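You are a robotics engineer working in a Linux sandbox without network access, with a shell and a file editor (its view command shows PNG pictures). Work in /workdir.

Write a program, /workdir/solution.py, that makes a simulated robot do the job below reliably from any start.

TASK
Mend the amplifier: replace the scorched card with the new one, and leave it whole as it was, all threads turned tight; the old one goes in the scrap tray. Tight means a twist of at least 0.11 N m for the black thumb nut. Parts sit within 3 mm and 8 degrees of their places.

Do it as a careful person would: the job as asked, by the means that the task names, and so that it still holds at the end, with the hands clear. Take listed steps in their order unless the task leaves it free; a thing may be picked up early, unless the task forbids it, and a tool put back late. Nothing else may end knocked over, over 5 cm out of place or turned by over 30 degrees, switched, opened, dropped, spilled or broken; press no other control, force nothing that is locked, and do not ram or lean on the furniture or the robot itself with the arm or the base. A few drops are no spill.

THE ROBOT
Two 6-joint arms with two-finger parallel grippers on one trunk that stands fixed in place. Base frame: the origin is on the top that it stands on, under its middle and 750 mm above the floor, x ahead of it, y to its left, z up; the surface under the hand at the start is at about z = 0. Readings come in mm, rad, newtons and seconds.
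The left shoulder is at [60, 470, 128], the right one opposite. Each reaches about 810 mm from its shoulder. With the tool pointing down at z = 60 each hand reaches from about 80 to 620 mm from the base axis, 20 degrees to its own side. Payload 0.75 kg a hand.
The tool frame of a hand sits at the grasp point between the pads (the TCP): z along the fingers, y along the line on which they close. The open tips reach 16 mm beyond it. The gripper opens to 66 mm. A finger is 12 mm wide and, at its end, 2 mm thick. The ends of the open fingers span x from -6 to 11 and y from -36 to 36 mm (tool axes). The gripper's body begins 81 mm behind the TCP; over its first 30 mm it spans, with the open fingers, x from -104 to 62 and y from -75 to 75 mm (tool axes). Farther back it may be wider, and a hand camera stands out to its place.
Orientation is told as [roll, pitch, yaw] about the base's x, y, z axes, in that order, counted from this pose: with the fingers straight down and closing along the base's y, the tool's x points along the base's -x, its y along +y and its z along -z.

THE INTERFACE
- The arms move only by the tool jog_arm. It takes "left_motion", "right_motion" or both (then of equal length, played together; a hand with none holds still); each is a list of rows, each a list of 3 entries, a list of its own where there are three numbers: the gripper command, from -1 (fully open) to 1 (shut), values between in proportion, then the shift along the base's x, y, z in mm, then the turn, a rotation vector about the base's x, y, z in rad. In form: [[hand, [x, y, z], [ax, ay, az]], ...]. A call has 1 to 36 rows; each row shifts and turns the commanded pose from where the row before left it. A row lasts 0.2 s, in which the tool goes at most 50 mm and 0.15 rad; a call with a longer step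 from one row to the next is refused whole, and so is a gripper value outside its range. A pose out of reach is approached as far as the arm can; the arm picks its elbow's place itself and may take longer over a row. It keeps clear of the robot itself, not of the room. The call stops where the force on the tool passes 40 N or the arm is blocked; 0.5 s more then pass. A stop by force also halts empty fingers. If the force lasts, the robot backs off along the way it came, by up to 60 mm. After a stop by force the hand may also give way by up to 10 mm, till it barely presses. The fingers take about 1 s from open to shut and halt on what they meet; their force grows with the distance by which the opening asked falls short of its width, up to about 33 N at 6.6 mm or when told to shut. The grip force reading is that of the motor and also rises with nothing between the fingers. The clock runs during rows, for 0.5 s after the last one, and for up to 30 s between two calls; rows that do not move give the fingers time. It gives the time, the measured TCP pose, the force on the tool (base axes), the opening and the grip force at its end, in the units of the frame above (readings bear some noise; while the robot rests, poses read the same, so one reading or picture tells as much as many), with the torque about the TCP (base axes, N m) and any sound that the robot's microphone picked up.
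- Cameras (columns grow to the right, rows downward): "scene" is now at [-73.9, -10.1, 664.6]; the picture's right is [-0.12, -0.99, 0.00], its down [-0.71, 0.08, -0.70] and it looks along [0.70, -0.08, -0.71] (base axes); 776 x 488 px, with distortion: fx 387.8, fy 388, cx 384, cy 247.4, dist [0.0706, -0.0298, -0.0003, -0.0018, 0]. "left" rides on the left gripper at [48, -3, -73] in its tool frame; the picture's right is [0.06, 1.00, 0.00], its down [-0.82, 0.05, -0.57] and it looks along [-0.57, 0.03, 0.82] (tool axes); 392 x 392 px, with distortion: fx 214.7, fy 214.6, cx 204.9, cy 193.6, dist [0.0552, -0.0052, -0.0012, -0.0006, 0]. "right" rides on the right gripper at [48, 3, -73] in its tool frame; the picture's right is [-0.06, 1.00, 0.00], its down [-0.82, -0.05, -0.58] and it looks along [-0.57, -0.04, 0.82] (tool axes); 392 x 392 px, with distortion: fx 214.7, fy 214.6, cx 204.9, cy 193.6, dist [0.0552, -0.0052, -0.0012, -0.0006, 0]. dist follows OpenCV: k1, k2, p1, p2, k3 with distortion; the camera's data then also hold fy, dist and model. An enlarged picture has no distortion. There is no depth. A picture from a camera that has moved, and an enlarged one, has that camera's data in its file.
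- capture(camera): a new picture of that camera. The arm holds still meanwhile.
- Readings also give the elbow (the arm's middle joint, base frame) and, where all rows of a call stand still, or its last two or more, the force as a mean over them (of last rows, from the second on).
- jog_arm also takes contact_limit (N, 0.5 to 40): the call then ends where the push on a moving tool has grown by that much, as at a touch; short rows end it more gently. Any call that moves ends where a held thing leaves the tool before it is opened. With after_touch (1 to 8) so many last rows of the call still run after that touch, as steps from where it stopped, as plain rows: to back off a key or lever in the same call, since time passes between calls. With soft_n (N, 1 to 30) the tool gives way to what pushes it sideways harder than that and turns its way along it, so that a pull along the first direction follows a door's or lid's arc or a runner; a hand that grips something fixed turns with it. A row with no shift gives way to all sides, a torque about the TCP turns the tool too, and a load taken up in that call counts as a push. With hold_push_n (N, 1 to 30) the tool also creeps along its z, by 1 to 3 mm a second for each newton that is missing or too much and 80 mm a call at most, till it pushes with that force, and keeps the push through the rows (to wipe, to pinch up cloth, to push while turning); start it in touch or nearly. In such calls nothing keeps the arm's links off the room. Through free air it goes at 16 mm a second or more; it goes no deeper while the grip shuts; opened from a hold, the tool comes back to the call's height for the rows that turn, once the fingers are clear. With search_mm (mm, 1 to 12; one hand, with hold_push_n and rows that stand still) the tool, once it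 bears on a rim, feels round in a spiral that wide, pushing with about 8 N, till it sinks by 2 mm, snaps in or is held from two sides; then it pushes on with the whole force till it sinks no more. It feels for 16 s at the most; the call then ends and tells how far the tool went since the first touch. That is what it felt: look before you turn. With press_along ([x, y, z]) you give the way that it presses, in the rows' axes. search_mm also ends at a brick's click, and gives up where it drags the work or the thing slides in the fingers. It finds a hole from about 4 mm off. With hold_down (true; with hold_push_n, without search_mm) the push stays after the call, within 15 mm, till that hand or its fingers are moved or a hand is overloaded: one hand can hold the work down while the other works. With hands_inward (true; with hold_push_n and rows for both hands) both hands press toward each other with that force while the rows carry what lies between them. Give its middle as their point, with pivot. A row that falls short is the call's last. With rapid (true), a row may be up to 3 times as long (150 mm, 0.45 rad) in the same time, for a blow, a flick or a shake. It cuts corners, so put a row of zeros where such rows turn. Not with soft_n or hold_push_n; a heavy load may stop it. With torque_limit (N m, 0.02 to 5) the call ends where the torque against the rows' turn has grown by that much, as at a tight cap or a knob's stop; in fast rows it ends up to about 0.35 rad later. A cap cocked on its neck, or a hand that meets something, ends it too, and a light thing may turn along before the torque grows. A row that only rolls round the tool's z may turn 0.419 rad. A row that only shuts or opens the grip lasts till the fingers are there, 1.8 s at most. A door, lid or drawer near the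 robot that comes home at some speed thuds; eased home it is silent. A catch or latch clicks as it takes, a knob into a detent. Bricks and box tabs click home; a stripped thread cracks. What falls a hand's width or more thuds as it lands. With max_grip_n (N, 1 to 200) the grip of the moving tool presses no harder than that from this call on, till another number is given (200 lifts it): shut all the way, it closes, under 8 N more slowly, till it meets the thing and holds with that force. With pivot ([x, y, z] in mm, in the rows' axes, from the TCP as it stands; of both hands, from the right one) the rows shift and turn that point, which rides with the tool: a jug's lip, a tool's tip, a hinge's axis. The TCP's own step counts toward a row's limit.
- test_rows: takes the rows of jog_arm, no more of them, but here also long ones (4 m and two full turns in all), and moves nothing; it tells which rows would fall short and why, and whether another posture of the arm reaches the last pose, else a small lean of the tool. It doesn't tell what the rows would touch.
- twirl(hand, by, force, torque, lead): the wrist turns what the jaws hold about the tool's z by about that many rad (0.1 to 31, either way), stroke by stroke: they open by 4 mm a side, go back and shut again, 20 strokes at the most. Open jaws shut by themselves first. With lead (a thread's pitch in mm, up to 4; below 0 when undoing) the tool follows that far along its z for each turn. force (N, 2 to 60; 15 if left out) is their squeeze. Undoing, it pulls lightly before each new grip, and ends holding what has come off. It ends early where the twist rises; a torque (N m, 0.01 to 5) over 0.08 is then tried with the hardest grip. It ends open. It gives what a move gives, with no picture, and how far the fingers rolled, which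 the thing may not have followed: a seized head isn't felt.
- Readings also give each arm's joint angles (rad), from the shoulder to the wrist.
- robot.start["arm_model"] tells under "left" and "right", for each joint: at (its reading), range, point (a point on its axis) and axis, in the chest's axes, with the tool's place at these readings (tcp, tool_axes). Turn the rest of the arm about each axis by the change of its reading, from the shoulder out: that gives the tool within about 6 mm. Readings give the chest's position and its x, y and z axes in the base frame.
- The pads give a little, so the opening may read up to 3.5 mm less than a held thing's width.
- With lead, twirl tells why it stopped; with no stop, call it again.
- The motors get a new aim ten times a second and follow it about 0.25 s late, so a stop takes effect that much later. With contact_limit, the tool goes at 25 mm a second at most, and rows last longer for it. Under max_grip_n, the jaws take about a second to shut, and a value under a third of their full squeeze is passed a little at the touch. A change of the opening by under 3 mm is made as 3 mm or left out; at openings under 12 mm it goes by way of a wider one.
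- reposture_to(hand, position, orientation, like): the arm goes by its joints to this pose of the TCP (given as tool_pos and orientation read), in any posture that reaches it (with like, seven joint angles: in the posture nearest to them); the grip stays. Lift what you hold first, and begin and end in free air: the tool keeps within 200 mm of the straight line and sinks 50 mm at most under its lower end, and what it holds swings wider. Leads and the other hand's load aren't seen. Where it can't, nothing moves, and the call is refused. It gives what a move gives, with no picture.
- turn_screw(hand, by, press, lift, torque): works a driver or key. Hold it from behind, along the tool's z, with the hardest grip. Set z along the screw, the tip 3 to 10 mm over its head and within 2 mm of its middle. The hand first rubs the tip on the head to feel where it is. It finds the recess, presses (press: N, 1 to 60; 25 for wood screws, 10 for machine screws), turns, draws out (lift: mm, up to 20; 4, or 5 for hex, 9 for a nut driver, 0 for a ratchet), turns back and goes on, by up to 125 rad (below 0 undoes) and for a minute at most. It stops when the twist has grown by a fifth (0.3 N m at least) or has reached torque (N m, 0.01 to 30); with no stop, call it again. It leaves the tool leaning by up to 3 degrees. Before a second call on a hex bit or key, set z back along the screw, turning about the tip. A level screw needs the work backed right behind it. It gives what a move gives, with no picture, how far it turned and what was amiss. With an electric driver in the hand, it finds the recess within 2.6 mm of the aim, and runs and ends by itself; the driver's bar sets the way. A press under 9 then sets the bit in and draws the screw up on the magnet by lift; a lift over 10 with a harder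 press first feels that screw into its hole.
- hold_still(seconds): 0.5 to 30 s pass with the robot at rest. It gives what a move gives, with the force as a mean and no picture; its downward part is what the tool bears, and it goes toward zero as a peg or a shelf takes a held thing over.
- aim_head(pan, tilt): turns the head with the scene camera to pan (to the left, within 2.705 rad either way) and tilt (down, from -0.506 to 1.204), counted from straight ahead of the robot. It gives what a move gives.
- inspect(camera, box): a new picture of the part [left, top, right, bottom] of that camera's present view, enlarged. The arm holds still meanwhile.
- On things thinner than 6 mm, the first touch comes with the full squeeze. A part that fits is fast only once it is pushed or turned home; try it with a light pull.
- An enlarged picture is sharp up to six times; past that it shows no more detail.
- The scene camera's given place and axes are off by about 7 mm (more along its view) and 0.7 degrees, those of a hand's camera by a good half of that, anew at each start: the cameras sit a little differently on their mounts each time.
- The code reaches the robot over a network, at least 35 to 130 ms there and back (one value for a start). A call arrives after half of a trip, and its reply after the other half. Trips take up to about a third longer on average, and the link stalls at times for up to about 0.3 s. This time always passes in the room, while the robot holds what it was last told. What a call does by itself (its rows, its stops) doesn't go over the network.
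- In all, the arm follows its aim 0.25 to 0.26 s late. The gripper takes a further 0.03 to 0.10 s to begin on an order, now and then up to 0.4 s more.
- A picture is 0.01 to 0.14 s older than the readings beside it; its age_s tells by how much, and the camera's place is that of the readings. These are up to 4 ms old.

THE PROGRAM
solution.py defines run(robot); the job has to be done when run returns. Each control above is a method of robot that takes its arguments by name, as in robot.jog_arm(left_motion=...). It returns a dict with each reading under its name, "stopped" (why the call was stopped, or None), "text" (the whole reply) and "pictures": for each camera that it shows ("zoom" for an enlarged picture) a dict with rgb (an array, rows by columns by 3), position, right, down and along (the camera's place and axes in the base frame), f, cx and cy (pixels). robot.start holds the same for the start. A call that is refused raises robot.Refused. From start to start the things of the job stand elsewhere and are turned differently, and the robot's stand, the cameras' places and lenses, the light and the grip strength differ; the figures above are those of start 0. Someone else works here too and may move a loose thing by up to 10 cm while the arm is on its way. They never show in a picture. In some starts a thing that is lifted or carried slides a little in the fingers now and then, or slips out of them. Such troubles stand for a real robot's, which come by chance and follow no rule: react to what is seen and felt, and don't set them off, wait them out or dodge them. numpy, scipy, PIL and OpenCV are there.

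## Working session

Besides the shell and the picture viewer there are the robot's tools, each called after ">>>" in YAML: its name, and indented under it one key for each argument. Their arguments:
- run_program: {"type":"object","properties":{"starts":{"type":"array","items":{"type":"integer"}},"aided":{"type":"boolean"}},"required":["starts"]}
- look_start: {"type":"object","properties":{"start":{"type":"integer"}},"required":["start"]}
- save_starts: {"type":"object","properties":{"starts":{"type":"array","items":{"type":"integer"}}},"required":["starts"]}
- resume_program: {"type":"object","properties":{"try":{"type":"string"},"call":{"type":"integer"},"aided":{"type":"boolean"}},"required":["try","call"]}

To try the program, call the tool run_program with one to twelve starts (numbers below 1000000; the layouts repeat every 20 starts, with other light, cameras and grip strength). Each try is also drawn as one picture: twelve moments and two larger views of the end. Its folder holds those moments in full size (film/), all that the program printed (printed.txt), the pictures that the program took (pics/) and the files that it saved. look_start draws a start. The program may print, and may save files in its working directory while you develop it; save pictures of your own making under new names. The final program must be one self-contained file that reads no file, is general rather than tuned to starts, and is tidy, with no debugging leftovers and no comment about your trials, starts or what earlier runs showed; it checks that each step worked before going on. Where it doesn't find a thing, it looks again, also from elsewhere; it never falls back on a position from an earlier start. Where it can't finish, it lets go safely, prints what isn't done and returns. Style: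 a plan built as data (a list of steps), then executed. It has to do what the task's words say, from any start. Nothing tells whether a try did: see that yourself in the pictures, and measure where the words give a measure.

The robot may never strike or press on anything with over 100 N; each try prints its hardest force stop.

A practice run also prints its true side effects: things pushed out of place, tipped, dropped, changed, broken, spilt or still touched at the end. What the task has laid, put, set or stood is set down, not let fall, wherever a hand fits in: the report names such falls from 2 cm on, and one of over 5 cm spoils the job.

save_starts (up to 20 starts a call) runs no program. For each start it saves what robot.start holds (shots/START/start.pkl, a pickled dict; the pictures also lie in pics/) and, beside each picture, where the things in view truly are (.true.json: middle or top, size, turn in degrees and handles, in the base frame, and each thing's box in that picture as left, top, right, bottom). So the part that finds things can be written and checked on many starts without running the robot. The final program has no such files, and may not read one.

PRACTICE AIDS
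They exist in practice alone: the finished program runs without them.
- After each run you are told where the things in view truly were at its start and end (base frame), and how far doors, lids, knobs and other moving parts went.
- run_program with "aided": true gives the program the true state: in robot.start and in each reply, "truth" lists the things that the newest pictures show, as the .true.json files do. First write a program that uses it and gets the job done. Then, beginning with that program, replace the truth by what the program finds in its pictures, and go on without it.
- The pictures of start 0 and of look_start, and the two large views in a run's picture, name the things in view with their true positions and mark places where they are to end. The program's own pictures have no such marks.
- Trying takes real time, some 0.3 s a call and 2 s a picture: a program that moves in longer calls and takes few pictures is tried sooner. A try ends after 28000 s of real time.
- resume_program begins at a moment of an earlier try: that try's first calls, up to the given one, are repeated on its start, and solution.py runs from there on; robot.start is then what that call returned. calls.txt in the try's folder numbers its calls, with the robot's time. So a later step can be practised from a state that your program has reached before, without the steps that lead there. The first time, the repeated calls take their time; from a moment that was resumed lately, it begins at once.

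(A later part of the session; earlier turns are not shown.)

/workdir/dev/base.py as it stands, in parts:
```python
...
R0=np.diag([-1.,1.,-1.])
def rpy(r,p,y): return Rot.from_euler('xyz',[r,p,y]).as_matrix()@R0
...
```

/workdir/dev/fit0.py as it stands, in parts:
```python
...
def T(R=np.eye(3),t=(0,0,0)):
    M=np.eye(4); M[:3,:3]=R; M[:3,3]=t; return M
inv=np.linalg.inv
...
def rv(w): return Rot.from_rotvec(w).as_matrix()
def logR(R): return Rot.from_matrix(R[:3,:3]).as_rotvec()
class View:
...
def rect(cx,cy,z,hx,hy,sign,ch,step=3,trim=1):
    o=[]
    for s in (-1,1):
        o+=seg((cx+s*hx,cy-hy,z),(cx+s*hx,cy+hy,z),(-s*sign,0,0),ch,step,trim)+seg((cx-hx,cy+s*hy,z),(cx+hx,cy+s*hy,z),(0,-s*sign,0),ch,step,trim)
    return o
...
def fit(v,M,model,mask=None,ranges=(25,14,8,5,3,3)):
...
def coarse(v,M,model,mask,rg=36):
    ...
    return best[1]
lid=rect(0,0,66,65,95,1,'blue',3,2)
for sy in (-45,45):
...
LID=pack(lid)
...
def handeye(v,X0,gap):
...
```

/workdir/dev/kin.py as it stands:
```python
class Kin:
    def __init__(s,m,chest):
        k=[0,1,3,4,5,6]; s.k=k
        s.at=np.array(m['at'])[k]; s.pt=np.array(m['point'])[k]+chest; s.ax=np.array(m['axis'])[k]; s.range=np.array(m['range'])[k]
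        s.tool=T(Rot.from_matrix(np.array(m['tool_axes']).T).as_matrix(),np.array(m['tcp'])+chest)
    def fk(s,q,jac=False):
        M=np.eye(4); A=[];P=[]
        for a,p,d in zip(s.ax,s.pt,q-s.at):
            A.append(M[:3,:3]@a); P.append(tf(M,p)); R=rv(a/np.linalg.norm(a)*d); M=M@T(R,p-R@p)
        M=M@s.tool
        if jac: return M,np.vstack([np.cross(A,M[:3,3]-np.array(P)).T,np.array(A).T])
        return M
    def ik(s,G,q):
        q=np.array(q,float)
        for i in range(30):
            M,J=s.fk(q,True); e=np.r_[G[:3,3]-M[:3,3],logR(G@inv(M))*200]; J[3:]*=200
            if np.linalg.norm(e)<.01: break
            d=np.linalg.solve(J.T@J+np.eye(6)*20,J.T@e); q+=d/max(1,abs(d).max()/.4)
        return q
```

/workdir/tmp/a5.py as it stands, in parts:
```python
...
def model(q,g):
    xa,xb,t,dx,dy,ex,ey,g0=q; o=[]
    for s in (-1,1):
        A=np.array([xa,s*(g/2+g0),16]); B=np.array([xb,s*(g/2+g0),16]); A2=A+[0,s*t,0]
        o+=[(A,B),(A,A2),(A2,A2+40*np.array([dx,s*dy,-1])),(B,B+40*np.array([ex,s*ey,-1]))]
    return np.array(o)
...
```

```bash
cd /workdir && cat > dev/arm0.py <<'EOF'
import itertools
DEAD=np.array([5,11,5.5,3,4,5])*1e-3
JITTER=np.array([1.3,2,2.2,1.8,2.2,2])*1e-3
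class Link:
    def __init__(s,robot): s.robot=robot; s.r=robot.start; s.n=0; s.log=[]
    def call(s,name,**kw):
        r=getattr(s.robot,name)(**kw); s.n+=1
        if 'time_s' in r: s.r=r
        s.log.append((s.n,name,kw,dict(r),{k:v for k,v in s.r.items() if k not in('pictures','truth','text','arm_model')}))
        return r
    def save(s): pickle.dump((s.robot.start,s.log),open('log.pkl','wb'))
class Arm:
    def __init__(s,link,side,model):
        s.link=link; s.h=side; s.K=Kin(model[side],np.array(link.r['chest position'])); s.grip=-1.
        s.tilt=np.eye(3); s.shift=np.zeros(3); s.bias=np.zeros(6); s.X=None; s.trace=[]
    def get(s,k): return np.array(s.link.r[s.h+'_'+k])
    @property
    def read(s): return T(rpy(*s.get('orientation')),s.get('tool_pos'))
    @property
    def pose(s): M=s.read; return T(s.tilt@M[:3,:3],M[:3,3]+s.shift)
    @property
    def q(s): return s.K.ik(s.read,s.get('joint angles')[s.K.k])
    def toread(s,G): return T(s.tilt.T@G[:3,:3],G[:3,3]-s.shift)
    def sag(s,q):
        r=np.linalg.norm(s.K.fk(q)[:2,3]-s.K.pt[0,:2])
        return s.bias+np.array([0,-.07*(r-200),-9,0,0,0])*1e-3
    def sync(s,G=None):
        G=s.read if G is None else G
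        s.link.call('reposture_to',hand=s.h,position=list(G[:3,3]),orientation=list(Rot.from_matrix(G[:3,:3]@R0).as_euler('xyz')))
        s.cmd=G
    def play(s,poses,**kw):
        rows=[]
        for G in poses:
            rows.append([s.grip,list(G[:3,3]-s.cmd[:3,3]),list(logR(G@inv(s.cmd)))]); s.cmd=G
        for i in range(0,len(rows),36):
            r=s.link.call('jog_arm',**{s.h+'_motion':rows[i:i+36]},**kw)
            if r['stopped']: print('STOPPED',r['stopped']); break
        return r
    def learn(s,q0,way):
        q=s.q; e=s.K.ik(s.cmd,q)-q-s.sag(q); moved=(way*(q-q0)>.0015)
        s.trace.append((s.link.n,q,e+s.sag(q),way*moved))
        s.bias+=np.where(moved,.6*(e-way*DEAD),.7*(e-np.clip(e,-DEAD,DEAD)))
    def move(s,G,speed=25,learn=True,**kw):
        A=s.read; B=s.toread(G); w=logR(B@inv(A)); d=B[:3,3]-A[:3,3]
        n=int(max(1,np.ceil(np.linalg.norm(d)/speed),np.ceil(np.linalg.norm(w)/.11)))
        q=q0=s.q; out=[]
        for u in np.arange(1,n+1)/n:
            q1=s.K.ik(T(rv(w*u)@A[:3,:3],A[:3,3]+d*u),q); way=np.sign(q1-q)*(abs(q1-q)*n>.003); q=q1
            out.append(s.K.fk(q+s.sag(q)+way*DEAD))
        r=s.play(out+out[-1:],**kw)
        if learn: s.learn(q0,way)
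        return r
    def settle(s,G,tol=(.5,.5,.8,.012,.012,.012),tries=8):
        B=s.toread(G); W=1/np.array(tol)
        for i in range(tries+1):
            A=s.read; q=s.q; e=W*np.r_[B[:3,3]-A[:3,3],logR(B@inv(A))]
            if e@e<1.5 or i==tries: break
            J=s.K.fk(q,True)[1]*W[:,None]; best=(np.inf,None)
            for S in itertools.product((0,1),repeat=6):
                k=np.flatnonzero(S)
                if not len(k): continue
                d=np.zeros(6); d[k]=np.linalg.lstsq(J[:,k],e,rcond=None)[0]
                c=np.sum((e-J@d)**2)+.5*np.sum((J[:,k]*JITTER[k])**2)
                if c<best[0]: best=(c,d)
            d=best[1]; way=np.sign(d); P=s.K.fk(q+d+s.sag(q+d)+way*DEAD)
            s.play([P,P]); s.learn(q,way)
        print(s.link.n,'settle',i,(e/W*[1,1,1,57.3,57.3,57.3]).round(1))
    def relaxed(s): q=s.q; return s.K.fk(q+s.sag(q))
    def jaws(s,gap,**kw):
        s.grip=float(np.clip(1-gap/33,-1,1)); P=s.relaxed()
        return s.play([P]*2,**kw) and s.play([P],**kw)
    def roll(s,by,rate=.4,**kw):
        n=int(np.ceil(abs(by)/rate)); C=s.cmd
        return s.play([C@T(rv([0,0,by*k/n])) for k in range(1,n+1)],**kw)
    def calib(s):
        s.jaws(26); gap=s.get('finger_gap')
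        v=s.view([130,105,280,255]); s.X,q=handeye(v,inv(s.read)@v.read,gap); print('handeye',s.h,s.X[:3,3],q)
    def view(s,box=None):
        r=s.link.call('inspect',camera=s.h,box=box) if box else s.link.call('capture',camera=s.h)
        v=View(r['pictures']['zoom' if box else s.h])
        s.link.log[-1][3]['cam']=None if s.X is None else s.pose@s.X; s.link.log[-1][3]['X']=s.X
        return v
    def locate(s,model,W):
        v=s.view()
        mask=cv2.dilate((v.rgb.mean(2)<50).astype(np.float32),np.ones((7,7))); mask[:130]=0
        M=coarse(v,inv(s.pose@s.X)@W,model,mask)
        M,good,res,uv=fit(v,M,model,mask,ranges=(10,6,5,4,3,3))
        tool=W@inv(M)@inv(s.X); s.tilt=tool[:3,:3]@s.read[:3,:3].T; s.shift=tool[:3,3]-s.read[:3,3]
        print(s.link.n,'locate',s.h,good.sum(),tool[:3,3].round(1),s.shift.round(1),np.degrees(logR(s.tilt)).round(1))
    def say(s,t=''):
        q=s.q
        print(s.link.n,t,'t',s.link.r['time_s'],s.pose[:3,3].round(1),'q6',q[5].round(2),'gap',s.get('finger_gap'),s.get('grip_force'),'F',s.get('force'),s.get('moment'),'e',((s.K.ik(s.cmd,q)-q-s.sag(q))*1e3).round(0),s.link.r['stopped'] or '',s.link.r.get('sound',''))
def down(p,yaw=0): return T(rpy(0,0,yaw),p)
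np.set_printoptions(precision=2,suppress=True,linewidth=200)
EOF
python3 - <<'EOF'
s=open('/workdir/dev/fit0.py').read()
s=s.replace("lid=rect(0,0,66,65,95,1,'blue',3,2)","lid=[e for e in rect(0,0,66,65,95,1,'blue',3,2) if e[0][0]>-64]")
open('/workdir/dev/fit0.py','w').write(s)
EOF
cat > dev/e5.py <<'EOF'
def run(robot):
    L=Link(robot); A=Arm(L,'left',robot.start['arm_model']); B=Arm(L,'right',robot.start['arm_model'])
    try:
        y0=[t for t in robot.start['truth'] if t['name']=='amplifier lid'][0]['centre'][1]
        W=T(t=(340,y0,0))
        B.sync(down((280,-280,220)))
        A.sync(down((230,y0+300,110))); A.calib(); A.jaws(36)
        N=np.array([289,y0+81,0])
        A.move(down(N+[0,0,125])); A.locate(LID,W)
        A.move(down(N+[0,0,104])); A.settle(down(N+[0,0,104])); A.locate(LID,W)
        A.move(down(N+[0,0,104],-2.8)); A.settle(down(N+[0,0,104],-2.8)); 
        A.move(down(N+[0,0,86],-2.8),speed=8); A.say(); A.settle(down(N+[0,0,86],-2.8)); A.view([130,105,280,255])
        q6=A.q[5]; A.roll(q6-0-(-2.4) if False else 0.01)
        for k in range(8):
            A.jaws(0); A.say('shut')
            if k==0:
                for i in range(4): A.roll(-.04); A.say('crack')
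            A.roll(-(2.5-A.q[5])); A.say('rolled')
            C=A.cmd; z=A.pose[2,3]; A.move(T(t=(0,0,8))@A.pose,learn=False); A.say('pull')
            if A.pose[2,3]>z+4: break
            A.jaws(34); A.roll(A.q[5]+2.5); A.say('back')
            print([ (t['centre'],t['yaw']) for t in L.r['truth'] if 'nut' in t['name']][:1])
        A.view([130,105,280,255])
    finally:
        L.save()
EOF
cat dev/base.py dev/fit0.py dev/kin.py dev/arm0.py dev/e5.py > solution.py
```

```text
(no output)
```

>>> run_program:
  starts: [5]
  aided: true

```text
start 5: the program ran to its end; ended at 57 s after 50 calls; force stops 0; side effects: none; picture: runs/008_start5/film.png
truly, at the start (base frame, mm): amplifier lid middle [340.0, 20.0, 76.0], turned -90.0 degrees; new card middle [315.0, 237.0, 14.0], turned -171.0 degrees; black thumb nut middle [289.0, 101.0, 73.0], turned -90.0 degrees; black thumb nut middle [391.0, 101.0, 73.0], turned -90.0 degrees; black thumb nut middle [289.0, -61.0, 73.0], turned -90.0 degrees; black thumb nut middle [391.0, -61.0, 73.0], turned -90.0 degrees; scrap top [390.0, -250.0, 9.0], turned -90.0 degrees; bench amplifier middle [335.0, 20.0, 40.0], turned -90.0 degrees; scrap tray middle [390.0, -250.0, 16.0], turned -90.0 degrees; repair tray middle [330.0, 20.0, 7.0], turned -90.0 degrees; amplifier leaflet middle [597.0, -117.0, 133.0], turned -86.0 degrees; team t-shirt middle [602.0, 262.0, 44.0], its own corners (two of the hem, then the upper outer ends) [[509.0, 255.0, 3.0], [612.0, 281.0, 2.0], [521.0, 138.0, 12.0], [534.0, 322.0, 1.0]], the middle of its top edge [711.0, 231.0, 4.0], 12% lying open
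truly, at the end (base frame, mm): amplifier lid middle [339.0, 22.0, 76.0], turned -90.0 degrees; new card middle [315.0, 237.0, 14.0], turned -171.0 degrees; black thumb nut middle [288.0, 103.0, 74.0], turned 155.0 degrees; black thumb nut middle [390.0, 103.0, 73.0], turned -90.0 degrees; black thumb nut middle [288.0, -59.0, 73.0], turned -90.0 degrees; black thumb nut middle [390.0, -59.0, 73.0], turned -90.0 degrees; scrap top [390.0, -250.0, 9.0], turned -90.0 degrees; bench amplifier middle [333.0, 22.0, 40.0], turned -90.0 degrees; repair tray middle [330.0, 20.0, 7.0], turned -90.0 degrees; scrap tray middle [390.0, -250.0, 16.0], turned -90.0 degrees; team t-shirt middle [602.0, 262.0, 44.0], its own corners (two of the hem, then the upper outer ends) [[509.0, 255.0, 3.0], [612.0, 281.0, 2.0], [521.0, 138.0, 12.0], [534.0, 322.0, 1.0]], the middle of its top edge [711.0, 231.0, 4.0], 12% lying open; amplifier leaflet middle [597.0, -117.0, 133.0], turned -86.0 degrees
handeye left [ 46.01  -4.56 -76.33] 0.8958333333333334
9 locate left 78 [292.7 103.6 123.8] [ 3.5  0.  -1. ] [ 2.   0.9 -2.8]
18 settle 8 [0.3 0.7 0.1 0.1 0.1 0.1]
19 locate left 85 [287.8 101.8  99.9] [ 2.6  1.5 -5. ] [ 1.1 -1.8 -3.2]
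28 settle 8 [ 0.3 -0.7  0.1 -0.5  0.2 -0. ]
29  t 34.2 [287.4 100.   86.6] q6 -1.76 gap 36.0 0.0 F [-0.1 -2.1  3.5] [0.12 0.03 0.08] e [-6. 13.  3.  2. -0. -3.]  
32 settle 3 [ 0.1 -0.1 -0.5  0.1  0.6  0.1]
36 shut t 39.6 [289.4 100.7  86.6] q6 -1.76 gap 20.4 32.8 F [-0.2  1.2  0.6] [-0.15 -0.05 -0.05] e [-1. -1.  1.  3.  2.  1.]  
37 crack t 40.4 [289.4 100.7  86.6] q6 -1.73 gap 20.4 32.9 F [-0.7  3.1  1. ] [-0.21 -0.21 -0.2 ] e [-0. -0.  1.  1.  3. 10.]  
38 crack t 41.2 [289.4 100.7  86.6] q6 -1.69 gap 20.4 32.2 F [-1.1  2.2 -0.5] [-0.23 -0.19 -0.17] e [-1.  0. -0.  1.  4. 14.]  
39 crack t 41.9 [289.4 100.7  86.6] q6 -1.65 gap 20.4 33.3 F [-1.2  2.4 -0.5] [-0.12 -0.14 -0.2 ] e [-1. -0.  1.  2.  3. 11.]  
40 crack t 42.7 [289.4 100.7  86.6] q6 -1.6 gap 20.4 32.6 F [-0.4  1.3 -0.2] [-0.05 -0.09 -0.14] e [-1. -1.  2.  3.  1.  7.]  
41 rolled t 45.5 [290.  101.4  87.3] q6 2.5 gap 20.4 32.7 F [-1.6  4.2  0. ] [-0.12 -0.26 -0.14] e [-0. -0.  3.  5. -2. 11.]  
42 pull t 46.4 [289.8 102.5  90.4] q6 2.5 gap 20.4 33.1 F [ -3.3   3.4 -15.2] [-0.25 -0.02  0.1 ] e [  0. -20.  -9.   2.   6.  -4.]  
45 back t 51.3 [290.9 102.3  92.3] q6 -2.48 gap 34.5 0.0 F [0.5 0.7 0.4] [-0.02 -0.06  0.08] e [  0.   1.   5.   4.  -4. -15.]  
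[([288.0, 103.0, 74.0], 155.0)]
47 shut t 53.0 [290.7 102.5  92.4] q6 -2.48 gap 0.0 22.8 F [-1.8  4.1 -1.5] [-0.02  0.07 -0.05] e [-1. -0.  1.  3. -2.  4.]  
48 rolled t 56.2 [290.2 102.   92.8] q6 2.49 gap 0.0 23.3 F [ 0.4 -0.2  0. ] [ 0.08 -0.02 -0.13] e [-1.  0.  1. -1. -2. 14.]  
49 pull t 57.2 [290.2 102.7  99. ] q6 2.49 gap 0.0 22.9 F [ 0.4  0.1 -5.4] [-0.14 -0.01  0.09] e [  0. -16.  -5.   2.   1.  -5.]
```

```bash
cd /workdir; head -c 3500 runs/008*/printed.txt
```

```text
handeye left [ 46.01  -4.56 -76.33] 0.8958333333333334
9 locate left 78 [292.7 103.6 123.8] [ 3.5  0.  -1. ] [ 2.   0.9 -2.8]
18 settle 8 [0.3 0.7 0.1 0.1 0.1 0.1]
19 locate left 85 [287.8 101.8  99.9] [ 2.6  1.5 -5. ] [ 1.1 -1.8 -3.2]
28 settle 8 [ 0.3 -0.7  0.1 -0.5  0.2 -0. ]
29  t 34.2 [287.4 100.   86.6] q6 -1.76 gap 36.0 0.0 F [-0.1 -2.1  3.5] [0.12 0.03 0.08] e [-6. 13.  3.  2. -0. -3.]  
32 settle 3 [ 0.1 -0.1 -0.5  0.1  0.6  0.1]
36 shut t 39.6 [289.4 100.7  86.6] q6 -1.76 gap 20.4 32.8 F [-0.2  1.2  0.6] [-0.15 -0.05 -0.05] e [-1. -1.  1.  3.  2.  1.]  
37 crack t 40.4 [289.4 100.7  86.6] q6 -1.73 gap 20.4 32.9 F [-0.7  3.1  1. ] [-0.21 -0.21 -0.2 ] e [-0. -0.  1.  1.  3. 10.]  
38 crack t 41.2 [289.4 100.7  86.6] q6 -1.69 gap 20.4 32.2 F [-1.1  2.2 -0.5] [-0.23 -0.19 -0.17] e [-1.  0. -0.  1.  4. 14.]  
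39 crack t 41.9 [289.4 100.7  86.6] q6 -1.65 gap 20.4 33.3 F [-1.2  2.4 -0.5] [-0.12 -0.14 -0.2 ] e [-1. -0.  1.  2.  3. 11.]  
40 crack t 42.7 [289.4 100.7  86.6] q6 -1.6 gap 20.4 32.6 F [-0.4  1.3 -0.2] [-0.05 -0.09 -0.14] e [-1. -1.  2.  3.  1.  7.]  
41 rolled t 45.5 [290.  101.4  87.3] q6 2.5 gap 20.4 32.7 F [-1.6  4.2  0. ] [-0.12 -0.26 -0.14] e [-0. -0.  3.  5. -2. 11.]  
42 pull t 46.4 [289.8 102.5  90.4] q6 2.5 gap 20.4 33.1 F [ -3.3   3.4 -15.2] [-0.25 -0.02  0.1 ] e [  0. -20.  -9.   2.   6.  -4.]  
45 back t 51.3 [290.9 102.3  92.3] q6 -2.48 gap 34.5 0.0 F [0.5 0.7 0.4] [-0.02 -0.06  0.08] e [  0.   1.   5.   4.  -4. -15.]  
[([288.0, 103.0, 74.0], 155.0)]
47 shut t 53.0 [290.7 102.5  92.4] q6 -2.48 gap 0.0 22.8 F [-1.8  4.1 -1.5] [-0.02  0.07 -0.05] e [-1. -0.  1.  3. -2.  4.]  
48 rolled t 56.2 [290.2 102.   92.8] q6 2.49 gap 0.0 23.3 F [ 0.4 -0.2  0. ] [ 0.08 -0.02 -0.13] e [-1.  0.  1. -1. -2. 14.]  
49 pull t 57.2 [290.2 102.7  99. ] q6 2.49 gap 0.0 22.9 F [ 0.4  0.1 -5.4] [-0.14 -0.01  0.09] e [  0. -16.  -5.   2.   1.  -5.]  
```

```bash
mkdir -p /workdir/src && cd /workdir && cat > src/10_geometry.py <<'EOF'
# ------------------------------------------------------------------ geometry

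inv = np.linalg.inv
X, Y, Z = np.eye(3)
FINGERS_DOWN = np.diag([-1.0, 1.0, -1.0])


def turn(vector):
    """Rotation matrix of a rotation vector."""
    return cv2.Rodrigues(np.asarray(vector, float))[0]


def turn_of(matrix):
    """Rotation vector of a rotation matrix or pose."""
    return Rotation.from_matrix(matrix[:3, :3]).as_rotvec()


def frame(position=(0, 0, 0), axes=None):
    pose = np.eye(4)
    pose[:3, 3] = position
    if axes is not None:
        pose[:3, :3] = axes
    return pose


def flat(x, y, z, yaw=0.0):
    return frame((x, y, z), turn(Z * yaw))


def spin(vector):
    return frame(axes=turn(vector))


def carry(pose, points):
    return np.asarray(points, float) @ pose[:3, :3].T + pose[:3, 3]


def yaw_of(pose):
    return np.arctan2(pose[1, 0] - pose[0, 1], pose[0, 0] + pose[1, 1])


def lean_of(pose):
    return np.arccos(np.clip(pose[2, 2], -1, 1))


def wrap(angle, period=2 * np.pi):
    return (angle + period / 2) % period - period / 2


def norm(vector):
    return np.linalg.norm(vector, axis=-1)


def pointing_down(position, yaw=0.0, pitch=0.0):
    """Tool pose with the fingers down, turned by yaw and leant about their closing line."""
    return frame(position, turn(Z * yaw) @ turn(Y * pitch) @ FINGERS_DOWN)


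def nudged(pose, twist, pivot=(0, 0, 0)):
    """The pose shifted and turned in its own axes, about a point of its own."""
    axes = turn(twist[3:])
    return pose @ frame(twist[:3] + pivot - axes @ pivot, axes)


def difference(pose, other, pivot=(0, 0, 0)):
    """The twist by which nudged() makes the other pose of this one."""
    step = inv(pose) @ other
    return np.r_[carry(step, pivot) - pivot, turn_of(step)]


EOF
cat > src/20_vision.py <<'EOF'
# -------------------------------------------------------------------- vision

TONES = {"light": (1 / 3, 1 / 3, 1 / 3), "blue": (-1, 0, 1), "yellow": (0.5, 0.5, -1),
         "green": (-0.8, 1.6, -0.8), "red": (1, -0.5, -0.5)}


def sample(image, pixels):
    pixels = pixels.astype(np.float32)
    return cv2.remap(image, pixels[..., 0], pixels[..., 1], cv2.INTER_LINEAR,
                     borderMode=cv2.BORDER_REPLICATE)


class View:
    """A picture with its lens, and the parts of it that the fingers hide."""

    def __init__(self, picture):
        self.rgb = picture["rgb"].astype(np.float32)
        self.focal = np.array([picture["f"], picture.get("fy", picture["f"])])
        self.centre = np.array([picture["cx"], picture["cy"]])
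        self.dist = np.array(picture.get("dist", np.zeros(5)), float)
        axes = np.stack([picture["right"], picture["down"], picture["along"]], 1)
        self.pose = frame(picture["position"], Rotation.from_matrix(axes).as_matrix())
        self.hidden = np.ones(self.rgb.shape[:2], np.float32)
        self.hidden[3:-3, 3:-3] = 0
        self.solids = []
        self.layers = {}

    def project(self, points):
        """Pixels of points that are given in the camera's frame."""
        depth = np.maximum(points[..., 2], 1.0)
        x, y = points[..., 0] / depth, points[..., 1] / depth
        k1, k2, p1, p2, k3 = self.dist
        r = np.minimum(x * x + y * y, 1.9)
        gain = 1 + r * (k1 + r * (k2 + r * k3))
        bent = np.stack([x * gain + 2 * p1 * x * y + p2 * (r + 2 * x * x),
                         y * gain + p1 * (r + 2 * y * y) + 2 * p2 * x * y], -1)
        return np.clip(bent * self.focal + self.centre, -9000, 9000)

    def hide(self, outline, margin):
        """Masks a polygon that is given in the camera's frame."""
        pixels = np.round(self.project(outline)).astype(np.int32)
        cv2.fillPoly(self.hidden, [pixels], 1)
        cv2.polylines(self.hidden, [pixels], True, 1, 2 * margin + 1)

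    def tone(self, name, blur):
        if (name, blur) not in self.layers:
            mixed = self.rgb @ np.float32(TONES[name])
            self.layers[name, blur] = cv2.GaussianBlur(mixed, (0, 0), blur)
        return self.layers[name, blur]

    def slopes(self, name, blur):
        """Gradient of a tone, relative to the brightness around it."""
        if (name, blur, "slopes") not in self.layers:
            scale = (1 - self.hidden) * blur / 8 / (self.tone("light", 2 * blur) + 30)
            self.layers[name, blur, "slopes"] = np.dstack(
                [cv2.Sobel(self.tone(name, blur), cv2.CV_32F, *way) * scale
                 for way in ((1, 0), (0, 1))])
        return self.layers[name, blur, "slopes"]


class Shape:
    """The edges that a thing shows and the boxes with which it hides others."""

    def __init__(self):
        self.rows, self.boxes = [], []

    def line(self, a, b, side, tone, facing=(0, 0, 0), step=3.0, trim=0.8):
        """An edge from a to b; the tone is stronger toward side; seen only from facing."""
        a, b = np.array(a, float), np.array(b, float)
        length = norm(b - a)
        count = max(1, round(length / step))
        for s in np.linspace(trim, length - trim, count) if count > 1 else [length / 2]:
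            self.rows.append(([*(a + (b - a) * s / length), *((b - a) / length), *side, *facing],
                              tone))
        return self

    def outline(self, corners, top, tone, sign=1, bottom=None, **spacing):
        """A level anticlockwise polygon; with a bottom, the silhouette of that prism."""
        for a, b in zip(corners, np.roll(corners, -1, 0)):
            out = np.array([b[1] - a[1], a[0] - b[0], 0]) / norm(np.subtract(b, a))
            if bottom is None:
                self.line((*a, top), (*b, top), -sign * out, tone, Z, **spacing)
            else:
                self.line((*a, top), (*b, top), -sign * out, tone, -out, **spacing)
                self.line((*a, bottom), (*b, bottom), -sign * out, tone, out, **spacing)
        return self

    def solid(self, low, high):
        self.boxes.append((np.array(low, float), np.array(high, float)))
        return self

    def plus(self, other, pose=np.eye(4)):
        """A new shape: this one and another at a pose that keeps the axes parallel."""
        both = Shape()
        both.rows = self.rows + [
            ([*carry(pose, row[:3]), *(np.reshape(row[3:], (3, 3)) @ pose[:3, :3].T).ravel()], tone)
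            for row, tone in other.rows]
        ends = [carry(pose, box) for box in other.boxes]
        both.boxes = self.boxes + [(e.min(0), e.max(0)) for e in ends]
        return both

    @cached_property
    def arrays(self):
        table = np.array([row for row, _ in self.rows])
        return (*np.split(table, 4, 1), np.array([tone for _, tone in self.rows]))


def oblong(x, y, half_x, half_y):
    return [(x - half_x, y - half_y), (x + half_x, y - half_y),
            (x + half_x, y + half_y), (x - half_x, y + half_y)]


def circle(x, y, radius, count=24):
    angles = np.arange(count) * 2 * np.pi / count
    return np.c_[x + radius * np.cos(angles), y + radius * np.sin(angles)] * 1.0


def blocked(eye, points, boxes):
    """Which points a box hides from the eye."""
    ray = eye - points
    ray = np.where(abs(ray) < 1e-6, 1e-6, ray)
    hit = np.zeros(len(points), bool)
    for low, high in boxes:
        a, b = (low - points) / ray, (high - points) / ray
        enter = np.maximum(np.minimum(a, b).max(1), 0)
        leave = np.minimum(np.maximum(a, b).min(1), 1)
        hit |= (leave - enter) * norm(ray) > 0.7
    return hit


def seen_edges(view, shape, pose):
    """Edge points that face the camera, with their tones, pixels and normals in the picture."""
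    points, along, side, facing, tones = shape.arrays
    eye = inv(pose)[:3, 3]
    keep = (np.sum((eye - points) * facing, 1) >= 0) & (carry(pose, points)[:, 2] > 25)
    keep[keep] = ~blocked(eye, points[keep], shape.boxes)
    for place, boxes in view.solids:
        theirs = inv(place)
        keep[keep] = ~blocked(theirs[:3, 3], carry(theirs @ pose, points[keep]), boxes)
    points, along, side, tones = points[keep], along[keep], side[keep], tones[keep]
    pixels, ahead, beside = (view.project(carry(pose, points + 0.3 * d)) for d in (0, along, side))
    normals = (ahead - pixels)[:, ::-1] * [-1, 1]
    normals /= norm(normals)[:, None] + 1e-9
    normals *= np.sign(np.sum((beside - pixels) * normals, 1))[:, None]
    return points, tones, pixels, normals


def find_edges(view, shape, pose, reach):
    """For each visible edge point, the best matching edge in the picture within reach."""
    points, tones, pixels, normals = seen_edges(view, shape, pose)
    if len(points):
        clear = sample(view.hidden, pixels[:, None])[:, 0] < 0.01
        points, tones, pixels, normals = points[clear], tones[clear], pixels[clear], normals[clear]
    if not len(points):
        return points, pixels, normals, np.zeros(0)
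    steps = np.arange(-reach - 1, reach + 1.01, 0.5)
    probes = pixels[:, None] + steps[:, None] * normals[:, None]
    profile = np.zeros(probes.shape[:2])
    for tone in set(tones):
        profile[tones == tone] = sample(view.tone(tone, 0.8), probes[tones == tone])
    level = sample(view.tone("light", 3.0), pixels[:, None]) + 30
    rise = (profile[:, 4:] - profile[:, :-4]) / level * (sample(view.hidden, probes[:, 2:-2]) < 0.5)
    steps = steps[2:-2]
    peak = (rise[:, 1:-1] >= rise[:, :-2]) & (rise[:, 1:-1] >= rise[:, 2:])
    merit = np.sqrt(np.maximum(rise[:, 1:-1], 0)) * peak * np.exp(-(steps[1:-1] / reach) ** 2)
    at, row = merit.argmax(1) + 1, np.arange(len(points))
    a, b, c = rise[row, at - 1], rise[row, at], rise[row, at + 1]
    offset = steps[at] + 0.25 * np.clip((a - c) / np.minimum(a - 2 * b + c, -1e-6), -2, 2)
    trust = np.clip((b - 0.03) / 0.06, 0, 1) * (merit.max(1) > 0)
    return points, pixels + offset[:, None] * normals, normals, trust


class Fit(NamedTuple):
    pose: np.ndarray      # of the shape, in the camera's frame
    matched: float        # edge points that lie on an edge of the picture
    share: float          # their share of the visible ones
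    spread: np.ndarray    # standard deviations of the six freedoms


def refine(views, shape, start, expected, doubt, pivot, reaches=(6, 4, 3, 2.5)):
    """Robust least squares on the edges; doubt bounds the twist from the expected pose."""
    pose, stiffness = start, np.diag(1 / np.square(doubt))
    for reach in reaches:
        found = [(view, *find_edges(view, shape, pose, reach * np.sqrt(view.focal[0] / 215)))
                 for view in views]
        for _ in range(3):
            matrix, vector = stiffness.copy(), -stiffness @ difference(expected, pose, pivot)
            matched = visible = 0
            for view, points, targets, normals, trust in found:
                local = carry(pose, points)
                pixels = view.project(local)
                miss = np.sum((targets - pixels) * normals, 1)
                slope = np.stack([np.sum((view.project(local + 0.01 * axis) - pixels) * normals, 1)
                                  for axis in pose[:3, :3].T], 1) * 100
                rows = np.c_[slope, np.cross(points - pivot, slope)]
                grain = np.sqrt(view.focal[0] / 215)
                weight = trust / (1 + (miss / (0.3 * reach * grain)) ** 2) ** 2
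                matrix += rows.T @ (rows * weight[:, None]) / (0.7 * grain) ** 2
                vector += rows.T @ (weight * miss) / (0.7 * grain) ** 2
                matched, visible = matched + weight.sum(), visible + len(points)
            pose = nudged(pose, np.linalg.solve(matrix, vector), pivot)
    return Fit(pose, matched, matched / max(visible, 1), np.sqrt(np.diag(inv(matrix))))


def search(view, shape, expected, spans, pivot, count=4):
    """The few best poses on a grid of shifts and turns about z around the expected one."""
    pixel = norm(carry(expected, pivot)) / view.focal[0]
    blur = float(np.clip(np.round(max(spans[:2]) / pixel / 14), 1.5, 6))
    size = np.median(norm(shape.arrays[0][:, :2] - pivot[:2])) + 1
    step = 1.3 * blur * pixel
    xs, ys, zs, yaws = (np.linspace(-span, span, 2 * round(span / pitch) + 1) * (span >= pitch / 2)
                        for span, pitch in zip(spans, (step, step, 2.5 * step, step / size)))
    shifts = np.stack(np.meshgrid(xs, ys, zs), -1).reshape(-1, 3)
    scores = np.zeros((len(yaws), len(shifts)))
    for score, yaw in zip(scores, yaws):
        pose = nudged(expected, np.array([0, 0, 0, 0, 0, yaw]), pivot)
        points, tones, pixels, normals = seen_edges(view, shape, pose)
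        near = np.flatnonzero(norm(pixels - view.rgb.shape[1::-1] / np.float32(2))
                              < view.rgb.shape[1] * 0.75 + max(spans[:2]) / pixel)
        near = near[::len(near) // 250 + 1]
        for tone in set(tones[near]):
            k = near[tones[near] == tone]
            probes = view.project(carry(pose, points[k])[:, None] + shifts @ expected[:3, :3].T)
            rise = np.sum(sample(view.slopes(tone, blur), probes) * normals[k, None], -1)
            score += np.clip(rise, -0.03, 0.06).sum(0)
    best = []
    for _ in range(count):
        i, j = np.unravel_index(scores.argmax(), scores.shape)
        best.append(nudged(expected, np.r_[shifts[j], 0, 0, yaws[i]], pivot))
        scores[np.hypot(norm(shifts - shifts[j]), (yaws[:, None] - yaws[i]) * size) < 3 * step] = -99
    return best


def locate(views, shape, expected, doubt, pivot=(0, 0, 0), count=3):
    """The pose of a shape in the camera's frame, sought within twice the doubt."""
    pivot, doubt = np.array(pivot, float), np.array(doubt, float)
    starts = search(views[0], shape, expected, 2 * doubt[[0, 1, 2, 5]], pivot, count)
    fits = [refine(views, shape, start, expected, doubt, pivot) for start in starts]
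    return max(fits, key=lambda fit: fit.matched * fit.share
               - np.sum((difference(expected, fit.pose, pivot) / doubt) ** 2) / 2)


EOF
cat > src/00_head.py <<'EOF'
"""Replaces the scorched card of the bench amplifier. Units are mm, rad, N and N m."""

import itertools
from functools import cached_property
from typing import NamedTuple

import cv2
import numpy as np
from scipy.spatial.transform import Rotation

EOF
cat > src/30_shapes.py <<'EOF'
# -------------------------------------------------------- what things look like

STUDS = np.array([(-51, 81), (51, 81), (-51, -81), (51, -81)], float)


def finger_corners(gap, side):
    """Corners of a finger's silhouette in the tool frame, from its inner root to its outer."""
    y = side * (gap / 2 + 0.4)
    low, high = np.array([-2.4, y, 16]), np.array([7.9, y, 16])
    back = high + [0, side * 1.2, 0]
    return low + [-7, 0, -70], low, high, back, back + 40 * np.array([0.23, side * 0.37, -1])


def finger_shape(gap):
    shape = Shape()
    for side in (-1, 1):
        root, low, high, back, ridge = finger_corners(gap, side)
        shape.line(low, high, -side * Y, "light", step=0.8)
        shape.line(back, back + 0.6 * (ridge - back), X, "light", step=1.2)
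        shape.line(low, low + 0.35 * (root - low), -side * Y, "light", step=1.2)
    return shape


def nut_shape():
    """Origin in the middle of its foot."""
    shape = Shape().outline(circle(0, 0, 11, 36), 14, "light", -1, bottom=0)
    return shape.solid((-8, -8, 0), (8, 8, 14)).solid((-11, -4, 0), (11, 4, 14)) \
        .solid((-4, -11, 0), (4, 11, 14))


def lid_shape():
    """Origin in the middle of its underside."""
    shape = Shape().outline(oblong(0, 0, 65, 95), 3, "blue", bottom=0, trim=2)
    for x, y in itertools.product(range(-28, 29, 8), (-45, 45)):
        shape.outline(oblong(x, y, 1.5, 13), 3.1, "light", -1, step=7, trim=1.5)
    return shape.solid((-36, -8, 3), (36, 8, 26))


NUT, LID = nut_shape(), lid_shape()


EOF
cat > dev/dbg.py <<'EOF'
def overlay(view,shape,pose,k=2,reach=2.5):
    im=cv2.resize((255*(view.rgb/255)**0.7).astype(np.uint8),None,fx=k,fy=k,interpolation=cv2.INTER_CUBIC)
    return draw(im,view,shape,pose,k,reach)
def draw(im,view,shape,pose,k=2,reach=2.5):
    g=np.sqrt(view.focal[0]/215)
    P,tg,n,tr=find_edges(view,shape,pose,reach*g)
    if len(P):
        uv=view.project(carry(pose,P)); miss=np.sum((tg-uv)*n,1)
        for p,m,t in zip(uv,miss,tr):
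            cv2.circle(im,tuple(np.round((p+.5)*k-.5).astype(int)),1,(0,255,0) if t>.3 and abs(m)<.8*g else (255,0,0) if t>.3 else (255,0,255),-1)
    return im
def tile(ims,cols):
    h=max(i.shape[0] for i in ims); w=max(i.shape[1] for i in ims)
    ims=[np.pad(i,((0,h-i.shape[0]),(0,w-i.shape[1]),(0,0))) for i in ims]
    while len(ims)%cols: ims.append(np.zeros_like(ims[0]))
    return np.vstack([np.hstack(ims[i:i+cols]) for i in range(0,len(ims),cols)])
def save(name,rgb): cv2.imwrite('/workdir/tmp/'+name+'.png',np.ascontiguousarray(rgb[:,:,::-1]))
def loadlog(n,start='*'):
    import glob,pickle
    return pickle.load(open(glob.glob('/workdir/runs/%03d_start%s/log.pkl'%(n,start))[0],'rb'))
np.set_printoptions(precision=2,suppress=True,linewidth=200)
EOF
cat > dev/env.py <<'EOF'
import glob as _g
for _f in sorted(_g.glob('/workdir/src/*.py'))+['/workdir/dev/dbg.py']:
    exec(compile(open(_f).read(),_f,'exec'))
EOF
cat > tmp/a9.py <<'EOF'
exec(open('/workdir/dev/env.py').read())
import time
def toolread(rd,h): return frame(rd[h+'_tool_pos'],Rotation.from_euler('xyz',rd[h+'_orientation']).as_matrix()@FINGERS_DOWN)
closed=Shape().plus(LID,frame((0,0,63)))
for s in STUDS: closed=closed.plus(NUT,frame((*s,66)))
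start,log=loadlog(8); h='left'
n,name,kw,r,rd=[e for e in log if e[1]=='inspect'][0]
v=View(r['pictures']['zoom']); X0=inv(toolread(rd,h))@v.pose; t=time.time()
f=locate([v],finger_shape(rd['left_finger_gap']),inv(X0),[4,4,4,.006,.006,.006],(0,0,10)); Xc=inv(f.pose)
print(Xc[:3,3],np.degrees(turn_of(Xc@inv(X0))),f.share,f.spread,time.time()-t)
ims=[overlay(v,finger_shape(rd['left_finger_gap']),f.pose,1)]
for run in (4,6,8):
  start,log=loadlog(run)
  for n,name,kw,r,rd in log:
    if name=='capture' and n<34:
        v=View(r['pictures'][h]); W=frame((340,20,0)); R=toolread(rd,h); t=time.time()
        for side in (-1,1):
            c=finger_corners(rd[h+'_finger_gap'],side); v.hide(carry(inv(Xc),[*c,c[-1]+[0,side*90,0],c[0]+[0,side*90,0]]),3)
        M=inv(R@Xc)@W; piv=carry(inv(W),R[:3,3]); piv[2]=70
        f=locate([v],closed,M,[5,5,3,.04,.04,.04],piv)
        true=W@inv(f.pose)@inv(Xc)
        print(run,n,round(f.matched),round(f.share,2),R[:3,3].round(),true[:3,3]-R[:3,3],np.degrees(turn_of(true@inv(R))),f.spread*[1,1,1,57,57,57],round(time.time()-t,2))
        if run>4: ims.append(overlay(v,closed,f.pose,1))
save('m',tile(ims,3))
EOF
python3 tmp/a9.py
```

```text
[ 46.33  -4.84 -75.96] [ 0.03 -0.25 -0.39] 0.7369611102789572 [0.09 0.04 0.25 0.   0.   0.  ] 0.18122506141662598
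4 5 236 0.85 [340. 100. 170.] [ 1.74  1.6  -3.44] [ 1.01 -0.88 -3.35] [0.09 0.06 0.35 0.16 0.26 0.05] 0.17
4 9 197 0.79 [288. 101. 120.] [ 2.03  1.35 -2.08] [ 1.2   0.01 -3.49] [0.13 0.09 0.34 0.19 0.16 0.07] 0.52
4 13 92 0.78 [392. 100. 121.] [ 1.3   1.42 -2.73] [ 1.16 -0.9  -3.26] [0.13 0.08 0.32 0.42 0.47 0.18] 0.44
4 17 143 0.85 [394. 102. 119.] [ 1.34  1.06 -2.68] [ 1.34 -0.61 -3.28] [0.1  0.1  0.29 0.33 0.23 0.11] 0.41
4 21 241 0.71 [392. 100. 118.] [ 1.44  1.04 -2.7 ] [ 1.21 -0.38 -3.29] [0.07 0.09 0.23 0.07 0.12 0.04] 0.48
4 25 91 0.79 [392. 101. 120.] [ 1.71  1.9  -3.45] [ 0.71 -0.29 -3.44] [0.09 0.11 0.31 0.46 0.43 0.18] 0.43
4 29 205 0.84 [340.  39. 131.] [ 1.91  1.85 -3.12] [ 0.77 -0.89 -3.39] [0.05 0.09 0.1  0.11 0.11 0.05] 0.34
4 33 193 0.83 [339.  19. 130.] [ 1.09  0.49 -4.44] [ 0.65 -1.71 -3.47] [0.06 0.1  0.17 0.16 0.11 0.06] 0.36
6 7 144 0.76 [290. 101. 125.] [ 2.19  1.55 -1.82] [ 1.05  0.07 -3.49] [0.15 0.09 0.42 0.31 0.21 0.08] 0.51
6 10 129 0.7 [286. 100. 102.] [ 1.73  1.71 -2.29] [ 0.95 -0.35 -3.69] [0.16 0.09 0.35 0.26 0.17 0.08] 0.62
6 14 123 0.67 [286. 100.  87.] [ 1.52  2.03 -2.64] [ 0.9  -0.31 -3.78] [0.14 0.08 0.28 0.24 0.14 0.07] 1.15
8 9 125 0.73 [289. 104. 125.] [ 2.05  1.09 -2.13] [ 1.57 -0.14 -3.63] [0.17 0.09 0.48 0.35 0.22 0.08] 0.46
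8 19 130 0.74 [285. 100. 105.] [ 1.92  1.6  -2.53] [ 0.94 -0.51 -3.75] [0.17 0.09 0.38 0.27 0.17 0.08] 0.66
```

View /workdir/tmp/m.png

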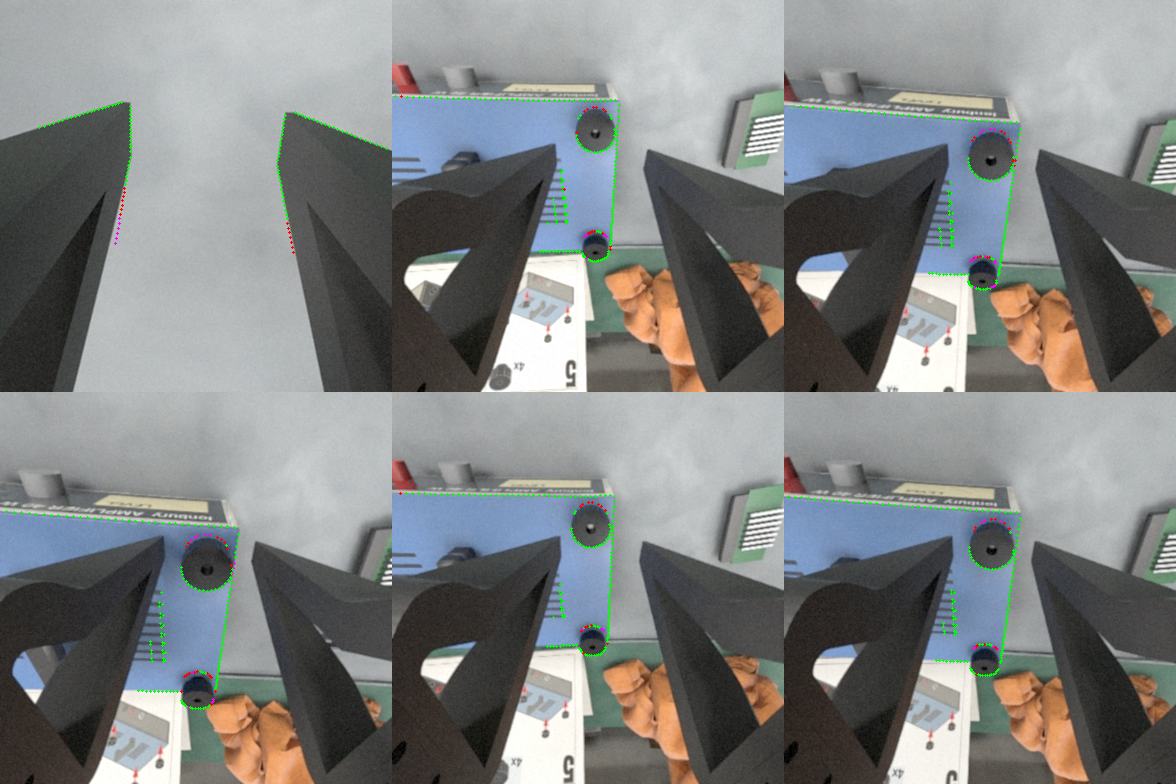

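```bash
cd /workdir && cat >> dev/dbg.py <<'EOF'
def toolread(rd,h): return frame(rd[h+'_tool_pos'],Rotation.from_euler('xyz',rd[h+'_orientation']).as_matrix()@FINGERS_DOWN)
EOF
cat > tmp/a10.py <<'EOF'
exec(open('/workdir/dev/env.py').read())
from scipy.optimize import least_squares
def fshape(gap,q):
    xa,xb,t,dx,dy,ex,ey,g0,ez=q; shape=Shape()
    for side in (-1,1):
        y=side*(gap/2+g0); low,high=np.array([xb,y,16+ez]),np.array([xa,y,16]); back=high+[0,side*t,0]
        shape.line(low,high,-side*Y,'light',step=.8)
        shape.line(back,back+24*np.array([dx,side*dy,-1]),X,'light',step=1.2)
        shape.line(low,low+24*np.array([ex,side*ey,-1]),-side*Y,'light',step=1.2)
    return shape
cams=[]
for st in (5,6,7):
    start,log=loadlog(5,st)
    for h in ('left','right'):
        Zs=[(View(r['pictures']['zoom']),rd[h+'_finger_gap'],rd) for n,name,kw,r,rd in log if name=='inspect' and kw['camera']==h]
        X0=inv(toolread(Zs[0][2],h))@Zs[0][0].pose
        f=locate([Zs[1][0]],finger_shape(Zs[1][1]),inv(X0),[4,4,4,.006,.006,.006],(0,0,10))
        cams.append((Zs,inv(X0),f.pose))
q=np.array([7.9,-2.4,1.2,.23,.37,0,0,.4,0]); e=np.zeros((6,6))
for reach in (8,5,3,3):
    obs=[]
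    for (Zs,M0,M),ei in zip(cams,e):
        for v,g,rd in Zs:
            sh=fshape(g,q); Mi=nudged(M,ei); P,tg,n,tr=find_edges(v,sh,Mi,reach)
            idx=[np.argmin(norm(sh.arrays[0]-p)) for p in P]; obs.append((idx,tg,n,tr))
    def F(x):
        qq=np.r_[x[0],5.5-x[0],1.2,x[1:7]]; o=[]; k=0
        for i,(Zs,M0,M) in enumerate(cams):
            Mi=nudged(M,x[7+6*i:13+6*i]); o.append(difference(M0,Mi)/[6,6,6,.004,.004,.004])
            for v,g,rd in Zs:
                idx,tg,n,tr=obs[k]; k+=1; P=fshape(g,qq).arrays[0]; idx=np.minimum(idx,len(P)-1)
                o.append(np.sum((v.project(carry(Mi,P[idx]))-tg)*n,1)*tr)
        return np.concatenate(o)
    s=least_squares(F,np.r_[q[0],q[3:],e.ravel()],loss='cauchy',f_scale=reach/5,max_nfev=6); x=s.x
    q=np.r_[x[0],5.5-x[0],1.2,x[1:7]]; e=x[7:].reshape(6,6); print(q.round(3).tolist(),np.median(abs(s.fun)))
for (Zs,M0,M),ei in zip(cams,e):
    Xc=inv(nudged(M,ei)); print(Xc[:3,3]-inv(M0)[:3,3],np.degrees(turn_of(Xc@M0)))
EOF
time python3 tmp/a10.py
```

```text
[7.903, -2.403, 1.2, 0.225, 0.39, -0.208, 0.064, 0.323, -0.125] 0.32656666522176103
[7.904, -2.404, 1.2, 0.225, 0.39, -0.22, 0.036, 0.321, -0.126] 0.45622530847701276
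[7.904, -2.404, 1.2, 0.225, 0.39, -0.22, 0.036, 0.321, -0.126] 0.45213167127241777
[7.904, -2.404, 1.2, 0.225, 0.39, -0.22, 0.036, 0.321, -0.126] 0.45213167127241777
[-1.09 -0.26 -0.28] [ 0.44 -0.6  -0.05]
[-3.46 -0.52  3.16] [ 0.15 -1.03 -0.14]
[-1.26 -0.98  1.6 ] [ 0.33 -0.25  0.21]
[ 0.79 -0.45 -0.34] [-0.59 -0.27 -0.04]
[-2.61  0.76  3.56] [ 0.   -0.63 -0.29]
[-0.04  1.66  2.18] [-0.32 -0.87  0.01]
real	0m7.361s
user	0m7.627s
sys	0m0.306s
```

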